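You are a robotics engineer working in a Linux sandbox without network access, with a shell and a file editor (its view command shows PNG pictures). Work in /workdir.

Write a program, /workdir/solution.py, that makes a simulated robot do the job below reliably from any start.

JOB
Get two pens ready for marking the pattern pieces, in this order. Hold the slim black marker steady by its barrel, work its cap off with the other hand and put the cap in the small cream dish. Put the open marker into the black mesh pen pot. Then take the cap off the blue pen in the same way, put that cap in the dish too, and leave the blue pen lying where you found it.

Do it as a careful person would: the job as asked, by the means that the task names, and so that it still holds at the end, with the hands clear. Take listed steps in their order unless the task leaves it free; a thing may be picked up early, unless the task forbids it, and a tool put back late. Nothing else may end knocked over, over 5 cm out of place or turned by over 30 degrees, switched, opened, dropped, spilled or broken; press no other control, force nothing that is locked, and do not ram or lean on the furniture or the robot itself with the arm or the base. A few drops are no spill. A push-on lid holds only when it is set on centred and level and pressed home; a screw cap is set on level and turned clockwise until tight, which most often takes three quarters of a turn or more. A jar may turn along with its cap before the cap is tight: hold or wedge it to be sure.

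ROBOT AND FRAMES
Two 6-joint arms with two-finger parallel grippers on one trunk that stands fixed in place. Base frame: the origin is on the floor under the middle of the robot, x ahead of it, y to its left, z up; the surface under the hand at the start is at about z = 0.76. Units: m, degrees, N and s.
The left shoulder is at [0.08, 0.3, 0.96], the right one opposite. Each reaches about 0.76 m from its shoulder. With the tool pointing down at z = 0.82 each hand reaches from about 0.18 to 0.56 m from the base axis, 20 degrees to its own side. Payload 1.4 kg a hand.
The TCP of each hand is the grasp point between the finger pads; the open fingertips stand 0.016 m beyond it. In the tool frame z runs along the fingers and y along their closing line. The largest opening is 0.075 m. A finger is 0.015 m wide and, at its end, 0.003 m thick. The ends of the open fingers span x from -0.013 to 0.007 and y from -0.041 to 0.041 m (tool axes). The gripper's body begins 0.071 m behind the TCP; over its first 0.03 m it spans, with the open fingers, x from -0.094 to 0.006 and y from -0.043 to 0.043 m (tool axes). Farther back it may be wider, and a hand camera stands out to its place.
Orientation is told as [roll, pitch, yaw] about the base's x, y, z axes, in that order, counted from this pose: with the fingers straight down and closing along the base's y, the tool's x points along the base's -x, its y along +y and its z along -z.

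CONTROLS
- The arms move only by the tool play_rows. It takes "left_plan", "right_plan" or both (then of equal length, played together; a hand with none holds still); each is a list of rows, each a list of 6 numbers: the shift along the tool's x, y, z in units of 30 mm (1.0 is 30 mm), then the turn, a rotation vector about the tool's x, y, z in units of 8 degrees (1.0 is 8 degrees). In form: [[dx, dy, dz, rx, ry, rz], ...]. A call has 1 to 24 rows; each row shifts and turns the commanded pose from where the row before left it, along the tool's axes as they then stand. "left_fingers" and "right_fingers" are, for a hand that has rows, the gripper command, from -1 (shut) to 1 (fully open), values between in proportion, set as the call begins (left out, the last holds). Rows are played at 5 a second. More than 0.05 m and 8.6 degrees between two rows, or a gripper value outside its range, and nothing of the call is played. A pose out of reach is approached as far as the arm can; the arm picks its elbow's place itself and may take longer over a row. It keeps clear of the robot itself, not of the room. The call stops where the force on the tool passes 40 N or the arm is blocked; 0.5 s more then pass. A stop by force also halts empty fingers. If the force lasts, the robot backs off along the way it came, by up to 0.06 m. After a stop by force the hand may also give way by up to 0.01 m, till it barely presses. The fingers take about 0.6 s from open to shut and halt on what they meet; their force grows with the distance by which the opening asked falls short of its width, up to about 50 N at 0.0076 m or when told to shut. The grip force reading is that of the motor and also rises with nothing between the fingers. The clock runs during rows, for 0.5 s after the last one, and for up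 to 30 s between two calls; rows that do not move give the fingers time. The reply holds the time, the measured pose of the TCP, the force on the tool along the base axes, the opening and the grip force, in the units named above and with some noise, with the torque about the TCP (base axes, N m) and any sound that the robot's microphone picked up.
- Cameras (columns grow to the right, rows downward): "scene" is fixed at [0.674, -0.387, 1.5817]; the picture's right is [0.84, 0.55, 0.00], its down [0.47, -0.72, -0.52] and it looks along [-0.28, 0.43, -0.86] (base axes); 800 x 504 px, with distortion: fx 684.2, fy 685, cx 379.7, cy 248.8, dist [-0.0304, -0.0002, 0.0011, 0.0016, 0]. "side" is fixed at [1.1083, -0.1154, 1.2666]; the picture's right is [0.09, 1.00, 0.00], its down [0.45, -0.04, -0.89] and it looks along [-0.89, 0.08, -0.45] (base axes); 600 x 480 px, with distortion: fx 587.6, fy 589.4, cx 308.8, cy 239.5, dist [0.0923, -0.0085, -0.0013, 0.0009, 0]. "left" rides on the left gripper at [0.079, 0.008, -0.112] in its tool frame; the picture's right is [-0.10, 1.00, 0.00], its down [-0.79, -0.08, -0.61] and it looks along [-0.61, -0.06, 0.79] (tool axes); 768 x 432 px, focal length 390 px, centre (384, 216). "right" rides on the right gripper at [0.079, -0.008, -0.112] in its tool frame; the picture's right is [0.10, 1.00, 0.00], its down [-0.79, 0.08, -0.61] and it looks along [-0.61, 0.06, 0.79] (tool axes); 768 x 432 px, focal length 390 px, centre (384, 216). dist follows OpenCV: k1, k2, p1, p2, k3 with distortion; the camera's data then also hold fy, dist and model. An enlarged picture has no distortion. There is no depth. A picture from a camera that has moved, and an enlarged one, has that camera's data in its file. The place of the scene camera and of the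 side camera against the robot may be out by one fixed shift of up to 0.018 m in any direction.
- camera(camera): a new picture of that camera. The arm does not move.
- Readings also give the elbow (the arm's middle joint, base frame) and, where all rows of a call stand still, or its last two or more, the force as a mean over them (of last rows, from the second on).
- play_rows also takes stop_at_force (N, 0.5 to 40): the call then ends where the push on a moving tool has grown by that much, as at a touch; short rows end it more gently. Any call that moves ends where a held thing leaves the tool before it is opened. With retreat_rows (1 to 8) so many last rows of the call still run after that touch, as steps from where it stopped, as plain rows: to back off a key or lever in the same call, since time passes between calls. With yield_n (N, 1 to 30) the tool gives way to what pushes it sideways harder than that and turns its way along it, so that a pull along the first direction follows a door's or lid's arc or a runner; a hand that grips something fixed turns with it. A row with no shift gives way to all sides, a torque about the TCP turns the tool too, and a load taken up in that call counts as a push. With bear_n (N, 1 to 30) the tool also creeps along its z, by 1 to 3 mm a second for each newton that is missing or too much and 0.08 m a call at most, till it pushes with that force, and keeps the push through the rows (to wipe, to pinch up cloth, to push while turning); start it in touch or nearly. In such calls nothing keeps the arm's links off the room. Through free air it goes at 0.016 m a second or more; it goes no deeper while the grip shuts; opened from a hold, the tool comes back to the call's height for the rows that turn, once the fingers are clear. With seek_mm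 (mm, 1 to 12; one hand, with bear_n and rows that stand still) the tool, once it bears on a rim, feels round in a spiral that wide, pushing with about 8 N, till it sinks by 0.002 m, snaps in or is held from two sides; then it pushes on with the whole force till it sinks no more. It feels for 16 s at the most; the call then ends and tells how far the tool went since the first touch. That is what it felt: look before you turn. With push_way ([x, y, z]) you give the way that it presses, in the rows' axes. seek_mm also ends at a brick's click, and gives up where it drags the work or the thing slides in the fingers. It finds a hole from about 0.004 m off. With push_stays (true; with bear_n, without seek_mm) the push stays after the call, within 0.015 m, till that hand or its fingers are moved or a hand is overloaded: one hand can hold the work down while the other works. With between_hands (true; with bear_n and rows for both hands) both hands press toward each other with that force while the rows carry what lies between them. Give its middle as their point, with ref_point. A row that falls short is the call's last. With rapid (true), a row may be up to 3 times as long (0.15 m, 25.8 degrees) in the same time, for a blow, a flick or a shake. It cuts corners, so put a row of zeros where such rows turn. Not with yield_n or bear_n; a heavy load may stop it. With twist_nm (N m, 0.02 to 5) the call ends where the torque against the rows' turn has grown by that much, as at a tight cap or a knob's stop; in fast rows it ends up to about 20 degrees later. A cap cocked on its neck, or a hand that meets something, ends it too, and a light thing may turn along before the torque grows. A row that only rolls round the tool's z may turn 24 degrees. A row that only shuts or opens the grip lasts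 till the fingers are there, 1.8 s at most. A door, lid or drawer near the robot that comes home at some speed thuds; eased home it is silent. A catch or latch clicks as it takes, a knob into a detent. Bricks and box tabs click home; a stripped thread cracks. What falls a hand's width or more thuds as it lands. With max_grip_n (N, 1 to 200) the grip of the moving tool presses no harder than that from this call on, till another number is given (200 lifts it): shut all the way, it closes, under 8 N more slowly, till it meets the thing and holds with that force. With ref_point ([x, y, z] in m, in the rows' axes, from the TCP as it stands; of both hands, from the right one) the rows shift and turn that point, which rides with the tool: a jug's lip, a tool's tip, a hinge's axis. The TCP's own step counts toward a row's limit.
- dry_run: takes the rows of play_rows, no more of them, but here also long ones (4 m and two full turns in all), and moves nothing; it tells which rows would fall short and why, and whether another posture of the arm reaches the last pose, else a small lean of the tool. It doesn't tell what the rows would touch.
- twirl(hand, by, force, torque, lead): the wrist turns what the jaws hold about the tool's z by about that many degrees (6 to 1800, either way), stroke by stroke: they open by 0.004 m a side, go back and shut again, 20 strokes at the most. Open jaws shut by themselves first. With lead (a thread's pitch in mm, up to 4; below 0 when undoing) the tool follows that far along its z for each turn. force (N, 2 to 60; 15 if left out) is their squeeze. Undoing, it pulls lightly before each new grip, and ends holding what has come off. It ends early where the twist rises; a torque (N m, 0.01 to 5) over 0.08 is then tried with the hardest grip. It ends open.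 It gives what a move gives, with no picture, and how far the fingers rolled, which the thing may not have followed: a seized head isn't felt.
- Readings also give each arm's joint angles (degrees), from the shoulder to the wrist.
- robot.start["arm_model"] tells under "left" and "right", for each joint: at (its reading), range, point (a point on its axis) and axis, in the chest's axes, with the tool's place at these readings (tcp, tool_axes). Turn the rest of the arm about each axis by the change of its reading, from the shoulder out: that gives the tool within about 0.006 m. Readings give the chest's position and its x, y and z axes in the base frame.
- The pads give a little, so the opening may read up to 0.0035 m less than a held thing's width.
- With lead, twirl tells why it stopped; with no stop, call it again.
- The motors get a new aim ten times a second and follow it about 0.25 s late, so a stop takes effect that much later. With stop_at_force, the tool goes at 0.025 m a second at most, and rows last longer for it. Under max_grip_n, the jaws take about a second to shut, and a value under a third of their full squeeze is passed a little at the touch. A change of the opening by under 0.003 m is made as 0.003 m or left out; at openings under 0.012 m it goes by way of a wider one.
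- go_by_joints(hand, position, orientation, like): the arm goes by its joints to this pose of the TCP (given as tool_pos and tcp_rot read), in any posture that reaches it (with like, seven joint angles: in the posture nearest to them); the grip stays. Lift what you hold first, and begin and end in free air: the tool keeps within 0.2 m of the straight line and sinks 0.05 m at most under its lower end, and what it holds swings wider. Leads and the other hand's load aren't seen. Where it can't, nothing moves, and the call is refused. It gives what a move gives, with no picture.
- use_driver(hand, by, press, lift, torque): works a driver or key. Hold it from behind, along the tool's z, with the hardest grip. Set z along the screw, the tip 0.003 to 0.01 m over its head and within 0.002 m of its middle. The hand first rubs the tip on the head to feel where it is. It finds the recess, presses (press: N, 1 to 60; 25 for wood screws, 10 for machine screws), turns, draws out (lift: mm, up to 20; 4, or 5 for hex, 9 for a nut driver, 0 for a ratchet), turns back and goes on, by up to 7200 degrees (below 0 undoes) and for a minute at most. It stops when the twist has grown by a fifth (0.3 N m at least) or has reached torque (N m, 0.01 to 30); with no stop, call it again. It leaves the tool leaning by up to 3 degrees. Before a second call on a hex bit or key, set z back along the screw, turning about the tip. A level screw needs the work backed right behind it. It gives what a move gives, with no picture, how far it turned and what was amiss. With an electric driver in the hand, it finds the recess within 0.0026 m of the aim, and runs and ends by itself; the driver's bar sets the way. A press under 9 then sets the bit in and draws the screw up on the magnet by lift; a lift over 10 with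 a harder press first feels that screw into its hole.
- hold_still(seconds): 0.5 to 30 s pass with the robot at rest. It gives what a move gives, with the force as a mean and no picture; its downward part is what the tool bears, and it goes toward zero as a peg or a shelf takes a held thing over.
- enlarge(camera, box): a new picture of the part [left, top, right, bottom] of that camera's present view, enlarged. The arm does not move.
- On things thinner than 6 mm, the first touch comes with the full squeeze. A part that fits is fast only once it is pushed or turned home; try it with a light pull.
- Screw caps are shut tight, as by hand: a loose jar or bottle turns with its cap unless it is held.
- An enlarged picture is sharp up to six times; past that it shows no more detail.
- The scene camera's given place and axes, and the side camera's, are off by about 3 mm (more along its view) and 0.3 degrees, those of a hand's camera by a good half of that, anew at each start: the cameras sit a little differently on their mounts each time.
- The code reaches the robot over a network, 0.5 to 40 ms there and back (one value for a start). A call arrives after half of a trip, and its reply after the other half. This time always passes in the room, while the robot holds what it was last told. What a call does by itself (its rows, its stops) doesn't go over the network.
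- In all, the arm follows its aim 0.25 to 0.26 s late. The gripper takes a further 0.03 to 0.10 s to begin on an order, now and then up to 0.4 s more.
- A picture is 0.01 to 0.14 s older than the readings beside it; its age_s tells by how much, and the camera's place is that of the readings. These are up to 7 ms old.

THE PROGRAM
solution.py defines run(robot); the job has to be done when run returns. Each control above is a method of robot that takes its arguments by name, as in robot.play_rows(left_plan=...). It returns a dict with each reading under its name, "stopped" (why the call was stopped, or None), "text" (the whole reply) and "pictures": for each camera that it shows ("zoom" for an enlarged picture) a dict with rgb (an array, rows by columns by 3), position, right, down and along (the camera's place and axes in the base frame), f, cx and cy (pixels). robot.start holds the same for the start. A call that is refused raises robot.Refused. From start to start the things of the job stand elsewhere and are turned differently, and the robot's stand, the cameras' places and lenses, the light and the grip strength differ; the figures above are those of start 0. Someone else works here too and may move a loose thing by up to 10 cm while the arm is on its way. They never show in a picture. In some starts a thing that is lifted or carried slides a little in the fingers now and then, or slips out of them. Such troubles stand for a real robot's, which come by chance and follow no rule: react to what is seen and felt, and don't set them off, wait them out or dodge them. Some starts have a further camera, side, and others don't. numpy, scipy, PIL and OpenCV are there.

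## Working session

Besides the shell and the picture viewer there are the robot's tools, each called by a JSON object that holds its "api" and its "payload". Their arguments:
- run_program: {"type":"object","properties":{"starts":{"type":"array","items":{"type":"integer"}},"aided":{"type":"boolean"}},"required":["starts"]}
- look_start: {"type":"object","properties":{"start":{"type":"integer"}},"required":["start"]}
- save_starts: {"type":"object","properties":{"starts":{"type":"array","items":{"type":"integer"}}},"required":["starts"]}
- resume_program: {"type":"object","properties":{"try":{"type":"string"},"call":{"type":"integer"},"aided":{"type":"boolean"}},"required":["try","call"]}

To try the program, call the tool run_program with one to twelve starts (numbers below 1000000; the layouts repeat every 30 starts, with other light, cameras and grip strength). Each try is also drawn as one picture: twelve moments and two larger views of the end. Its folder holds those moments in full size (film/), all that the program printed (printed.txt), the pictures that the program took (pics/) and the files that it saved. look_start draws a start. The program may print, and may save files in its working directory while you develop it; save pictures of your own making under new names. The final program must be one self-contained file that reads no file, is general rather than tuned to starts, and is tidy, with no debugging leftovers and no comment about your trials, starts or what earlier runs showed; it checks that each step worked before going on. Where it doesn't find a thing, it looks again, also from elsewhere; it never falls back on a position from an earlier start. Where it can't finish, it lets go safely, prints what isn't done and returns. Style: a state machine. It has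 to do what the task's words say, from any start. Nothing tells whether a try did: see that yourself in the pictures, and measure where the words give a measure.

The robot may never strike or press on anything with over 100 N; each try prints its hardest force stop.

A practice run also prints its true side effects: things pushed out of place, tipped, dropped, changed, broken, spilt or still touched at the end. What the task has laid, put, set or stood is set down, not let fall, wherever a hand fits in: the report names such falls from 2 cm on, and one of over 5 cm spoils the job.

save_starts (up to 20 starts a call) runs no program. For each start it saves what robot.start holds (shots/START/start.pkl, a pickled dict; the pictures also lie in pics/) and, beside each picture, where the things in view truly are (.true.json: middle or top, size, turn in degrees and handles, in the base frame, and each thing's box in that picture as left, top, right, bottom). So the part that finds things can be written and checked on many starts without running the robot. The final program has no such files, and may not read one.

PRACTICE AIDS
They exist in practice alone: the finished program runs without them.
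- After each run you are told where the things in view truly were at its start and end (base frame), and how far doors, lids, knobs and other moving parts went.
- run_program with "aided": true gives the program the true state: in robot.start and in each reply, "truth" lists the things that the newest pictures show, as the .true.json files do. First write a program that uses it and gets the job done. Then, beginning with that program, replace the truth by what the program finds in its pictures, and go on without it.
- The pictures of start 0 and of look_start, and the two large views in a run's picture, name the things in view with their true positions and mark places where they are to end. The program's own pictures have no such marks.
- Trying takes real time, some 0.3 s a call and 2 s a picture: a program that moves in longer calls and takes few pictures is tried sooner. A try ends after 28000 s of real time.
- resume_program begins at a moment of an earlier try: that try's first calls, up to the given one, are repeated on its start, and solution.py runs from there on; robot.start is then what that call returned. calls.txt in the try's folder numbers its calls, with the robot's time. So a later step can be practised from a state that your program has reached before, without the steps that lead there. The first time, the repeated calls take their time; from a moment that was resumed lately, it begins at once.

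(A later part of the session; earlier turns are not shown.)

```bash
cd /workdir/dev; ls -la . src; wc -l src/*.py; cat build.sh wrapper.py; cat src/a_head.py src/b_arm.py
```

```text
.:
total 14612
drwxr-xr-x 4 agent agent    4096 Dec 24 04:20 .
drwxr-xr-x 7 agent agent    4096 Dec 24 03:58 ..
drwxr-xr-x 2 agent agent    4096 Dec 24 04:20 __pycache__
-rw-r--r-- 1 agent agent    2165 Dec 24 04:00 akin.py
-rw-r--r-- 1 agent agent      39 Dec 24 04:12 build.sh
-rw-r--r-- 1 agent agent     205 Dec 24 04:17 ed.py
-rw-r--r-- 1 agent agent    1006 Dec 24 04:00 grid.py
-rw-r--r-- 1 agent agent    1634 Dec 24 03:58 kin.py
-rw-r--r-- 1 agent agent     328 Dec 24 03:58 m.py
-rw-r--r-- 1 agent agent 3481460 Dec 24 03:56 m0.png
-rw-r--r-- 1 agent agent 3479369 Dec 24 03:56 m12.png
-rw-r--r-- 1 agent agent 1075056 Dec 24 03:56 m18.png
-rw-r--r-- 1 agent agent 3343589 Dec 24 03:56 m6.png
-rw-r--r-- 1 agent agent     811 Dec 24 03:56 mont.py
-rw-r--r-- 1 agent agent   63651 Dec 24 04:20 sol.py
-rw-r--r-- 1 agent agent    2272 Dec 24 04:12 spy.py
drwxr-xr-x 2 agent agent    4096 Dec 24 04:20 src
-rw-r--r-- 1 agent agent     703 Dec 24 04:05 t1.py
-rw-r--r-- 1 agent agent    1091 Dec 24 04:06 t2.py
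-rw-r--r-- 1 agent agent    2280 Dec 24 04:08 t3.py
-rw-r--r-- 1 agent agent     984 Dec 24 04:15 t4.py
-rw-r--r-- 1 agent agent    1545 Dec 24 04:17 t5.py
-rw-r--r-- 1 agent agent     715 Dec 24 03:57 tab.py
-rw-r--r-- 1 agent agent    1743 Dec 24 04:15 tl.py
-rw-r--r-- 1 agent agent 2567744 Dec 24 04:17 v.png
-rw-r--r-- 1 agent agent  852700 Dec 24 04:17 v2.png
-rw-r--r-- 1 agent agent    3969 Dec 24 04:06 vis.py
-rw-r--r-- 1 agent agent     323 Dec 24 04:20 wrapper.py

src:
total 88
drwxr-xr-x 2 agent agent  4096 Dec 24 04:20 .
drwxr-xr-x 4 agent agent  4096 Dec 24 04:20 ..
-rw-r--r-- 1 agent agent  4566 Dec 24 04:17 a_head.py
-rw-r--r-- 1 agent agent  7121 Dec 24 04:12 b_arm.py
-rw-r--r-- 1 agent agent  4281 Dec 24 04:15 c_view.py
-rw-r--r-- 1 agent agent  7668 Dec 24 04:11 d_calib.py
-rw-r--r-- 1 agent agent 11273 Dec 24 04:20 e_find.py
-rw-r--r-- 1 agent agent 13101 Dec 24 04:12 f_rig.py
-rw-r--r-- 1 agent agent  9844 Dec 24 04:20 g_plan.py
-rw-r--r-- 1 agent agent  5797 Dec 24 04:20 h_job.py
  128 src/a_head.py
  147 src/b_arm.py
   88 src/c_view.py
  146 src/d_calib.py
  229 src/e_find.py
  254 src/f_rig.py
  200 src/g_plan.py
   72 src/h_job.py
 1264 total
cd /workdir/dev; cat src/*.py > sol.py
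import sys; sys.path.insert(0,'/workdir/dev')
import sol, spy as S, numpy as np, pickle, traceback
def run(robot):
    spy=S.Spy(robot); spy.out=open('dbg.txt','w'); S.hook(sol,spy)
    try: sol.run(spy)
    except Exception: traceback.print_exc(file=spy.out)
    pickle.dump(spy.log,open('log.pkl','wb')); spy.out.close()
"""Uncap the black marker and the blue pen.

Both caps go into the dish, the marker into the pen pot, and the blue pen back to its place.

The arms' readings are off by up to centimetres, so the program first calibrates them: it
matches the marbling of the table in the hands' pictures with that in the scene camera's.
All places are then told in one "world" frame, which is tied to the scene camera and has the
table top at z = TABLE. The job itself is the state machine in class Job.
"""
import copy
from dataclasses import dataclass
from enum import Enum, auto

import cv2
import numpy as np
from scipy.optimize import least_squares
from scipy.spatial.transform import Rotation

DEG = np.pi / 180
UP = np.array([0.0, 0.0, 1.0])
TABLE = 0.76

DISH_RADIUS, DISH_HEIGHT, DISH_FLOOR = 0.061, 0.032, 0.006
POT_RADIUS, POT_HEIGHT, POT_FLOOR = 0.040, 0.098, 0.003

# Places along a pen are counted from the middle of its barrel toward its cap.
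REAR, CAP_MOUTH, NIB, CAP_TOP = -0.0675, 0.041, 0.0675, 0.075
BARREL_RADIUS, CAP_RADIUS = 0.0056, 0.0066


# ---------------------------------------------------------------------------- geometry

def unit(v):
    return v / np.maximum(np.linalg.norm(v, axis=-1, keepdims=True), 1e-12)


def length(v):
    return np.sqrt(np.sum(np.square(v), axis=-1))


def turn(axis, angle):
    """Rotation matrices about the coordinate axis 0, 1 or 2."""
    angle = np.asarray(angle, float)
    i, j = (axis + 1) % 3, (axis + 2) % 3
    matrix = np.zeros(angle.shape + (3, 3))
    matrix[..., axis, axis] = 1
    matrix[..., i, i] = matrix[..., j, j] = np.cos(angle)
    matrix[..., j, i] = np.sin(angle)
    matrix[..., i, j] = -matrix[..., j, i]
    return matrix


def from_rotvec(vector):
    return Rotation.from_rotvec(vector).as_matrix()


def to_rotvec(matrix):
    return Rotation.from_matrix(matrix).as_rotvec()


def apply(matrix, vector):
    return (matrix @ np.asarray(vector)[..., None])[..., 0]


def transposed(matrix):
    return np.swapaxes(matrix, -1, -2)


def direction(heading, pitch=0.0):
    heading, pitch = np.broadcast_arrays(heading, pitch)
    level = np.cos(pitch)
    return np.stack([np.cos(heading) * level, np.sin(heading) * level, np.sin(pitch)], -1)


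def segment_distance(points, start, end):
    share = np.clip((points - start) @ (end - start) / np.sum(np.square(end - start)), 0, 1)
    return length(points - start - share[..., None] * (end - start))


def ball_gaps(centres, radii, other_centres, other_radii):
    """The table of distances between the balls of two sets."""
    squares = (np.square(centres).sum(-1)[..., None] + np.square(other_centres).sum(-1)[..., None, :]
               - 2 * centres @ transposed(other_centres))
    return np.sqrt(np.maximum(squares, 0)) - radii[:, None] - other_radii


def shortfall(value, wanted):
    """A cost that is 0 from the wanted value up, and 1 where the value is 0."""
    return np.square(np.maximum(0, 1 - value / wanted))


def search(cost, low, high, count=1500, rounds=7, seeds=None):
    """Minimise a cost of rows of parameters within a box, by sampling ever closer."""
    random = np.random.default_rng(0)
    low, high = np.array(low, float), np.array(high, float)
    rows = random.uniform(low, high, (count, len(low)))
    if seeds is not None:
        rows = np.vstack([seeds, rows])
    costs = cost(rows)
    brood = max(min(count, 150), count // 6)
    for step in range(rounds):
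        keep = np.argsort(costs)[:max(3, brood // (8 + 4 * step))]
        spread = 0.12 * 0.02 ** (step / rounds) * (high - low)
        children = rows[random.choice(keep, brood)] + random.normal(size=(brood, len(low))) * spread
        children = np.clip(children, low, high)
        rows, costs = np.vstack([rows[keep], children]), np.r_[costs[keep], cost(children)]
    return rows[costs.argmin()], costs.min()


@dataclass
class Rod:
    """The pose of a pen or of its cap: the place 0 along it, and the way toward the cap's top."""
    origin: np.ndarray
    axis: np.ndarray

    def at(self, place):
        return self.origin + np.asarray(place)[..., None] * self.axis

    def shifted(self, shift):
        return Rod(self.origin + shift, self.axis)

    def out_of(self, position, rotation):
        """This pose, given in a tool's frame, in the frame in which the tool's pose is told."""
        return Rod(position + apply(rotation, self.origin), apply(rotation, self.axis))

    def into(self, position, rotation):
        back = transposed(rotation)
        return Rod(apply(back, self.origin - position), apply(back, self.axis))


# ---------------------------------------------------------------------------- the arms

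UPPER_ARM, WRIST_LINK = 0.264, 0.074
FOREARM = np.array([0.245, 0.0, 0.06])
WRIST_IN_TOOL = np.array([-0.044, 0.0, -0.1663])
CAMERA_IN_TOOL = np.array([0.079, 0.0, -0.112])
JOINT_LIMITS = DEG * np.array([[-148, -88, 2, -88, -88, -118], [148, 118, 175, 88, 88, 118]])
FRICTION_LAG = DEG * np.array([0.4, 0.8, 0.45, 0.45, 0.35, 0.35])
FINGERTIP, FULL_OPENING = 0.016, 0.075

# Balls that cover a finger (x, distance from its pad, z, radius) and the rest of the hand.
FINGER_BALLS = np.array([
    [0.000, 0.001, 0.010, 0.006], [-0.004, 0.000, -0.003, 0.011], [-0.004, 0.003, -0.021, 0.012],
    [-0.024, 0.003, -0.021, 0.012], [-0.007, 0.010, -0.043, 0.016], [-0.038, 0.010, -0.042, 0.016],
    [-0.010, 0.014, -0.063, 0.019], [-0.048, 0.014, -0.063, 0.019], [-0.081, 0.014, -0.064, 0.018]])
HAND_BALLS = np.array(
    [[x, y, -0.080, 0.022] for x in (-0.012, -0.044, -0.077) for y in (-0.026, 0.026)]
    + [[-0.044, 0, -0.110, 0.033], [-0.044, 0, -0.140, 0.033], [-0.083, 0, -0.100, 0.022]]
    + [[x, 0, -0.125, 0.014] for x in (0.0, 0.025, 0.05)] + [[0.085, 0, -0.123, 0.025]])
LINK_RADII = np.array([0.038, 0.040, 0.042, 0.045, 0.04, 0.04, 0.04, 0.045, 0.06, 0.05])
LOAD_BALLS = 8


def chain(side, q):
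    """Shoulder, elbow, fourth joint, wrist, the fourth link's axes and the tool's axes."""
    swing = turn(2, q[..., 0])
    shoulder = np.array([0.06, 0.3 * side, 0.96]) + 0.02 * swing[..., 0]
    elbow = shoulder + UPPER_ARM * (swing @ turn(1, q[..., 1]))[..., 2]
    pitch = q[..., 1] + q[..., 2] - np.pi / 2
    fourth = elbow + swing @ turn(1, pitch) @ FOREARM
    link = swing @ turn(1, pitch + q[..., 3])
    tool = link @ turn(2, q[..., 4]) @ turn(0, q[..., 5]) @ turn(1, np.pi / 2)
    return shoulder, elbow, fourth, fourth + WRIST_LINK * link[..., 0], link, tool


def forward(side, q):
    *_, wrist, _, tool = chain(side, q)
    return wrist - tool @ WRIST_IN_TOOL, tool


def inverse(side, position, rotation):
    """The joint angles for a tool pose, and their margin to the limits (below 0: out of reach)."""
    wrist = position + rotation @ WRIST_IN_TOOL - np.array([0.06, 0.3 * side, 0.96])
    swing = np.arctan2(wrist[..., 1], wrist[..., 0])
    hand = turn(2, -swing) @ rotation @ turn(1, -np.pi / 2)
    pitch = np.arctan2(-hand[..., 2, 0], hand[..., 0, 0])
    out = length(wrist[..., :2]) - 0.02 - WRIST_LINK * np.cos(pitch)
    up = wrist[..., 2] + WRIST_LINK * np.sin(pitch)
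    fore = length(FOREARM)
    stretch = (out ** 2 + up ** 2 - UPPER_ARM ** 2 - fore ** 2) / (2 * UPPER_ARM * fore)
    bend = np.arccos(np.clip(stretch, -1, 1))
    lift = np.arctan2(out, up) - np.arctan2(fore * np.sin(bend), UPPER_ARM + fore * np.cos(bend))
    elbow = bend + np.arctan2(FOREARM[2], FOREARM[0])
    q = np.stack([swing, lift, elbow, pitch - lift - elbow + np.pi / 2,
                  np.arcsin(np.clip(hand[..., 1, 0], -1, 1)),
                  np.arctan2(-hand[..., 1, 2], hand[..., 1, 1])], -1)
    margin = np.minimum(q - JOINT_LIMITS[0], JOINT_LIMITS[1] - q).min(-1)
    margin = np.minimum(margin, 78 * DEG - np.abs(q[..., 4]))
    return q, np.minimum(margin, 0.5 * (bend - 10 * DEG) - np.maximum(0, stretch - 1))


def sag_shape(q):
    """How the arm's weight bears on its joints, each in an arbitrary unit."""
    pitch = q[..., 1] + q[..., 2] - np.pi / 2
    load = np.zeros_like(q)
    load[..., 3] = np.cos(pitch + q[..., 3]) * (0.5 + 0.5 * np.cos(q[..., 4]))
    load[..., 2] = 0.3 * load[..., 3] + np.cos(pitch - 0.24)
    load[..., 1] = load[..., 2] + 1.5 * np.sin(q[..., 1])
    return load


class Arm:
    """One arm: its readings, its calibration and what it holds. Poses are in the world frame."""

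    def __init__(self, name, start):
        self.name = name
        self.side = 1 if name == "left" else -1
        self.base_shift, self.base_turn = np.zeros(3), np.eye(3)
        self.offsets, self.sag, self.slack, self.mount = np.zeros((4, 6))
        self.load = None
        self.read(start)
        self.command = self.read_pose
        self.home = self.read_q

    def read(self, reply):
        angles = Rotation.from_euler("xyz", reply[self.name + "_tcp_rot"], degrees=True)
        self.read_pose = (np.array(reply[self.name + "_tool_pos"], float),
                          angles.as_matrix() @ np.diag([-1.0, 1.0, -1.0]))
        self.read_q = inverse(self.side, *self.read_pose)[0]
        self.opening = float(reply[self.name + "_gripper_width"])

    @property
    def lag(self):
        """For each joint, from -1 to 1, the side of its command on which it has come to rest."""
        return np.tanh((self.read_q - inverse(self.side, *self.command)[0]) / 0.003)

    @property
    def q(self):
        return self.read_q + self.offsets + self.sag * sag_shape(self.read_q) + self.slack * self.lag

    @property
    def commanded_q(self):
        q = inverse(self.side, *self.command)[0]
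        return q + self.offsets + self.sag * sag_shape(q)

    @property
    def pose(self):
        return self.pose_at(self.q)

    def pose_at(self, q):
        position, rotation = forward(self.side, q)
        return position @ self.base_turn.T + self.base_shift, self.base_turn @ rotation

    def solve(self, position, rotation):
        return inverse(self.side, (position - self.base_shift) @ self.base_turn,
                       self.base_turn.T @ rotation)

    def command_for(self, q):
        return forward(self.side, q - self.offsets - self.sag * sag_shape(q))

    def balls(self, q, opening):
        """Centres and radii of balls that cover the arm; the fingers' come first, tips first."""
        shoulder, elbow, fourth, wrist, link, tool = chain(self.side, q)
        fingers = np.repeat(FINGER_BALLS + [0, opening / 2, 0, 0], 2, axis=0)
        fingers[::2, 1] *= -1
        hand = np.vstack([fingers, HAND_BALLS])
        links = [wrist, wrist + 0.055 * link[..., 2], fourth + 0.045 * link[..., 2]]
        links += [fourth + share * (elbow - fourth) for share in (0, 0.2, 0.4, 0.6, 0.8, 1)]
        links.append((shoulder + elbow) / 2)
        centres = np.concatenate([
            wrist[..., None, :] + (hand[:, :3] - WRIST_IN_TOOL) @ transposed(tool),
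            np.stack(links, -2)], -2)
        return centres @ self.base_turn.T + self.base_shift, np.r_[hand[:, 3], LINK_RADII]

    def hand_hulls(self):
        """The corners of the two fingers and of the gripper's body."""
        position, rotation = self.pose
        outline = ((0.007, 0.017, 0.004), (-0.007, 0.017, 0.004), (0.007, -0.055, 0.03),
                   (-0.065, -0.047, 0.03), (0.007, -0.075, 0.03), (-0.09, -0.075, 0.03))
        hulls = [[[x, side * (self.opening / 2 + y), z] for x, z, thick in outline for y in (0, thick)]
                 for side in (-1, 1)]
        half = max(0.044, self.opening / 2 + 0.03)
        hulls.append([[x, y, z] for x, z in ((0.007, -0.062), (-0.094, -0.052), (0.007, -0.1),
                                             (-0.094, -0.1)) for y in (-half, half)])
        return [position + np.array(hull) @ rotation.T for hull in hulls]
```

```bash
cd /workdir/dev; cat src/c_view.py src/d_calib.py
```

```text
# ---------------------------------------------------------------------------- pictures

def blur(image, sigma):
    return cv2.GaussianBlur(image, (0, 0), sigma)


def masked_blur(image, mask, sigma):
    return blur(image * mask, sigma) / (blur(mask, sigma) + 1e-4)


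def plane_grid(middle, half, step, height=TABLE):
    """Points on a level square; rows run along x and columns along y."""
    ticks = np.arange(-round(half / step), round(half / step) + 1) * step
    x, y = np.meshgrid(middle[0] + ticks, middle[1] + ticks, indexing="ij")
    return np.stack([x, y, np.full_like(x, height)], -1)


class View:
    """A picture without distortion, its camera's pose, and the pixels that show the room."""

    def __init__(self, picture):
        self.rgb = np.asarray(picture["rgb"], np.float32)
        self.position = np.array(picture["position"], float)
        axes = np.array([picture["right"], picture["down"], picture["along"]], float).T
        self.rotation = Rotation.from_matrix(axes).as_matrix()
        self.focal = float(picture["f"])
        self.centre = np.array([picture["cx"], picture["cy"]], float) - 0.5
        self.size = np.array(self.rgb.shape[1::-1])
        self.clear = np.pad(np.ones(self.size[::-1] - 4, np.float32), 2)

    def project(self, points):
        local = (points - self.position) @ self.rotation
        slope = local[..., :2] / np.maximum(local[..., 2:], 1e-3)
        return np.clip(slope, -8, 8) * self.focal + self.centre

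    def ground(self, pixels, height=TABLE):
        """Where the rays through pixels meet a level plane."""
        slope = (np.asarray(pixels) - self.centre) / self.focal
        rays = slope @ self.rotation.T[:2] + self.rotation[:, 2]
        return self.position + rays * (height - self.position[2]) / rays[..., 2:]

    def sample(self, image, points):
        """The values of an image of this view's size at a table of world points."""
        return cv2.remap(image, self.project(points).astype(np.float32), None, cv2.INTER_LINEAR)

    def share_seen(self, points):
        return float(self.sample(self.clear, points[None]).mean())

    def hide_hull(self, points, border=7):
        if ((points - self.position) @ self.rotation[:, 2]).min() > 0.005:
            hull = cv2.convexHull(self.project(points).astype(np.int32))
            cv2.fillConvexPoly(self.clear, hull, 0)
            cv2.polylines(self.clear, [hull], True, 0, border)

    def hide_balls(self, centres, radii):
        angles = np.linspace(0, 2 * np.pi, 12, endpoint=False)[:, None]
        for centre, radius in zip(centres, radii):
            ray = unit(centre - self.position)
            across = unit(np.cross(ray, self.rotation[:, 1]))
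            ring = np.cos(angles) * across + np.sin(angles) * np.cross(ray, across)
            self.hide_hull(centre + radius * ring)

    def flat(self, grid):
        """The picture laid onto a grid of world points, and the mask of what it shows there."""
        middle = grid[grid.shape[0] // 2, grid.shape[1] // 2]
        cell = length(grid[1, 0] - grid[0, 0]) * self.focal / length(middle - self.position)
        smooth = blur(self.rgb, np.clip(0.4 * cell, 0.3, 1.5))
        return self.sample(smooth, grid), (self.sample(self.clear, grid) > 0.99).astype(np.float32)


def stitch(whole, tiles):
    """One view with twice the detail of the picture `whole`, from enlarged parts of it."""
    base = cv2.resize(np.asarray(whole["rgb"], np.float32), None, fx=2, fy=2)
    view = View(dict(whole, rgb=base, f=2 * whole["f"], cx=2 * whole["cx"], cy=2 * whole["cy"]))
    total, weights = np.zeros_like(base), np.zeros(base.shape[:2], np.float32)
    for tile in map(View, tiles):
        scale = view.focal / tile.focal
        warp = np.c_[scale * np.eye(2), view.centre - scale * tile.centre]
        feather = cv2.distanceTransform(tile.clear.astype(np.uint8), cv2.DIST_L2, 3)
        rgb, weight = (cv2.warpAffine(a, warp, tuple(view.size)) for a in (tile.rgb, feather))
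        gain = np.median((base[weight > 0] + 1) / (rgb[weight > 0] + 1), axis=0)
        total += rgb * gain * weight[..., None]
        weights += weight
    view.rgb = np.where(weights[..., None] > 0, total / np.maximum(weights, 1e-6)[..., None], base)
    view.clear *= weights > 0
    return view


# ---------------------------------------------------------------------------- calibration

class Calibration:
    """Fits the errors of the arms and cameras to the hands' pictures of the table top."""

    CELL = 0.00125
    # The expected size of: the scene camera's tilt and distance; the base's shift and yaw; the
    # joints' sag and slack; and, for each arm, its joints' offsets and its camera's mount.
    SPREAD = np.r_[[0.35 * DEG] * 2, 0.015, 0.012, 0.012, 0.005, 0.4 * DEG,
                   DEG * np.array([0, 0.3, 0.4, 0.4, 0, 0]), [0.1 * DEG] * 6,
                   np.tile(np.r_[DEG * np.array([1, 0.7, 1, 2.5, 2, 2.5]),
                                 [0.0015] * 3, [0.2 * DEG] * 3], 2)]
    POSE_NOISE = np.r_[[0.0005] * 3, [0.08 * DEG] * 3, 1e-4, 1e-4]

    def __init__(self, scene, arms):
        self.scene, self.arms = copy.copy(scene), arms
        self.pivot = scene.ground(scene.size * [0.5, 0.65])
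        self.grid = plane_grid((0.55, 0.0), 0.47, self.CELL)
        self.map = self.marbling(scene)
        self.values = np.zeros(len(self.SPREAD))
        self.sightings = []
        self.table_points = np.zeros((0, 2))

    def marbling(self, view):
        rgb, mask = view.flat(self.grid)
        shade = np.log(rgb.mean(2) + 8)
        detail = masked_blur(shade, mask, 1.0) - masked_blur(shade, mask, 5)
        return mask * detail / np.sqrt(masked_blur(detail ** 2, mask, 4) + 0.03 ** 2), mask

    def match(self, view, half, reach, stride):
        """Pairs of points: where the view puts a patch of the table, and where the map has it."""
        (known, known_mask), (seen, seen_mask) = self.map, self.marbling(view)
        window, edge = (2 * half + 1,) * 2, half + reach
        usable = (cv2.blur(known_mask, window) > 0.9) & (cv2.blur(seen_mask, window) > 0.93)
        usable &= length(self.grid - view.position) < 3.5 * (view.position[2] - TABLE)
        pairs = []
        for i, j in np.argwhere(usable[edge:-edge:stride, edge:-edge:stride]) * stride + edge:
            fit = cv2.matchTemplate(known[i - edge:i + edge + 1, j - edge:j + edge + 1],
                                    seen[i - half:i + half + 1, j - half:j + half + 1],
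                                    cv2.TM_CCOEFF_NORMED)
            a, b = np.unravel_index(fit.argmax(), fit.shape)
            if fit[a, b] > 0.6 and 0 < min(a, b) and max(a, b) < 2 * reach:
                after, before = fit[[a + 1, a], [b, b + 1]], fit[[a - 1, a], [b, b - 1]]
                peak = [a, b] + 0.5 * (after - before) / (2 * fit[a, b] - after - before + 1e-9)
                pairs.append([self.grid[i, j], self.grid[i, j] + self.CELL * np.r_[peak - reach, 0]])
        return np.array(pairs).reshape(-1, 2, 3)

    def scene_view(self, view, errors=None):
        """A view of the scene camera with its tilt and distance put right."""
        tilt_x, tilt_y, stretch = self.values[:3] if errors is None else errors
        tilt = from_rotvec([tilt_x, tilt_y, 0])
        view = copy.copy(view)
        view.position = self.pivot + (1 + stretch) * tilt @ (self.scene.position - self.pivot)
        view.rotation = tilt @ self.scene.rotation
        return view

    def register(self, view):
        """The view's true pose and the scene camera's tilt, with their covariance; or None."""
        guess, view = view, copy.copy(view)
        errors, prior = np.zeros(8), np.r_[[0.05] * 3, [0.2] * 3, [0.02] * 2]
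        first_reach = 40 if len(self.sightings) < 8 else 16
        for half, reach, stride in ((16, first_reach, 14), (13, 4, 10), (13, 3, 10)):
            pairs = self.match(view, half, reach, stride)
            if len(pairs) < 12:
                return None
            agree = cv2.findHomography(1000 * pairs[:, 0, :2], 1000 * pairs[:, 1, :2],
                                       cv2.RANSAC, 1.8)[1]
            if agree is None or agree.sum() < 12:
                return None
            pairs = pairs[agree[:, 0] > 0]
            pixels, scene_pixels = view.project(pairs[:, 0]), self.scene.project(pairs[:, 1])

            def misfit(x):
                view.position = guess.position + x[:3]
                view.rotation = from_rotvec(x[3:6]) @ guess.rotation
                gaps = view.ground(pixels) - self.scene_view(self.scene, [*x[6:], 0]).ground(scene_pixels)
                return np.r_[gaps[:, :2].ravel() / 0.0004, x / prior]

            fit = least_squares(misfit, errors, loss="soft_l1", x_scale=0.01, max_nfev=25)
            errors = fit.x
            good = length(misfit(errors)[:-8].reshape(-1, 2)) < 2.5
        if good.sum() < 25:
            return None
        points = pairs[good, 1, :2]
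        crowded = (length(points[:, None] - points) < 0.02).sum(1) >= 6
        self.table_points = np.vstack([self.table_points, points[crowded]])
        return view, errors[6:], 6 * np.linalg.inv(fit.jac.T @ fit.jac)

    @staticmethod
    def camera_pose(arm, read_q, lag, position, rotation):
        """The true pose of a hand's camera, from the pose that the robot gives for it."""
        read_position, read_rotation = forward(arm.side, read_q)
        tool, axes = arm.pose_at(read_q + arm.offsets + arm.sag * sag_shape(read_q) + arm.slack * lag)
        back = transposed(read_rotation)
        return (tool + apply(axes, apply(back, position - read_position) + arm.mount[:3]),
                axes @ from_rotvec(arm.mount[3:]) @ back @ rotation)

    def hand_view(self, arm, picture):
        view = View(picture)
        view.position, view.rotation = self.camera_pose(arm, arm.read_q, arm.lag,
                                                        view.position, view.rotation)
        return view

    def learn(self, arm, picture, view):
        """Refine the calibration by one more picture. Tells whether the picture was of use."""
        found = self.register(view)
        if found is None:
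            return False
        true, tilt, covariance = found
        given = View(picture)
        weight = np.linalg.inv(np.linalg.cholesky(covariance + np.diag(self.POSE_NOISE ** 2)))
        self.sightings.append((arm, arm.read_q, arm.lag, given.position, given.rotation,
                               true.position, true.rotation, tilt, weight))
        self.fit()
        return True

    def count(self, arm):
        return sum(sighting[0] is arm for sighting in self.sightings)

    def adopt(self, values):
        self.values = values
        for arm, own in zip(self.arms, values[19:].reshape(2, 2, 6)):
            arm.base_shift, arm.base_turn = values[3:6], turn(2, values[6])
            arm.sag, arm.slack = values[7:13], values[13:19]
            arm.offsets, arm.mount = own

    def fit(self):
        batches = [(arm, [np.array(column) for column in zip(*(s[1:] for s in self.sightings
                                                               if s[0] is arm))])
                   for arm in self.arms if self.count(arm)]

        def misfit(x):
            self.adopt(x * self.SPREAD)
            parts = [x]
            for arm, (*readings, positions, rotations, tilts, weights) in batches:
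                position, rotation = self.camera_pose(arm, *readings)
                gaps = np.c_[self.pivot + (1 + self.values[2]) * (positions - self.pivot) - position,
                             to_rotvec(rotations @ transposed(rotation)), tilts - self.values[:2]]
                parts.append(apply(weights, gaps).ravel())
            return np.concatenate(parts)

        start = self.values / np.maximum(self.SPREAD, 1e-9)
        self.adopt(least_squares(misfit, start, loss="soft_l1", f_scale=2, max_nfev=15,
                                 ftol=1e-4).x * self.SPREAD)
```

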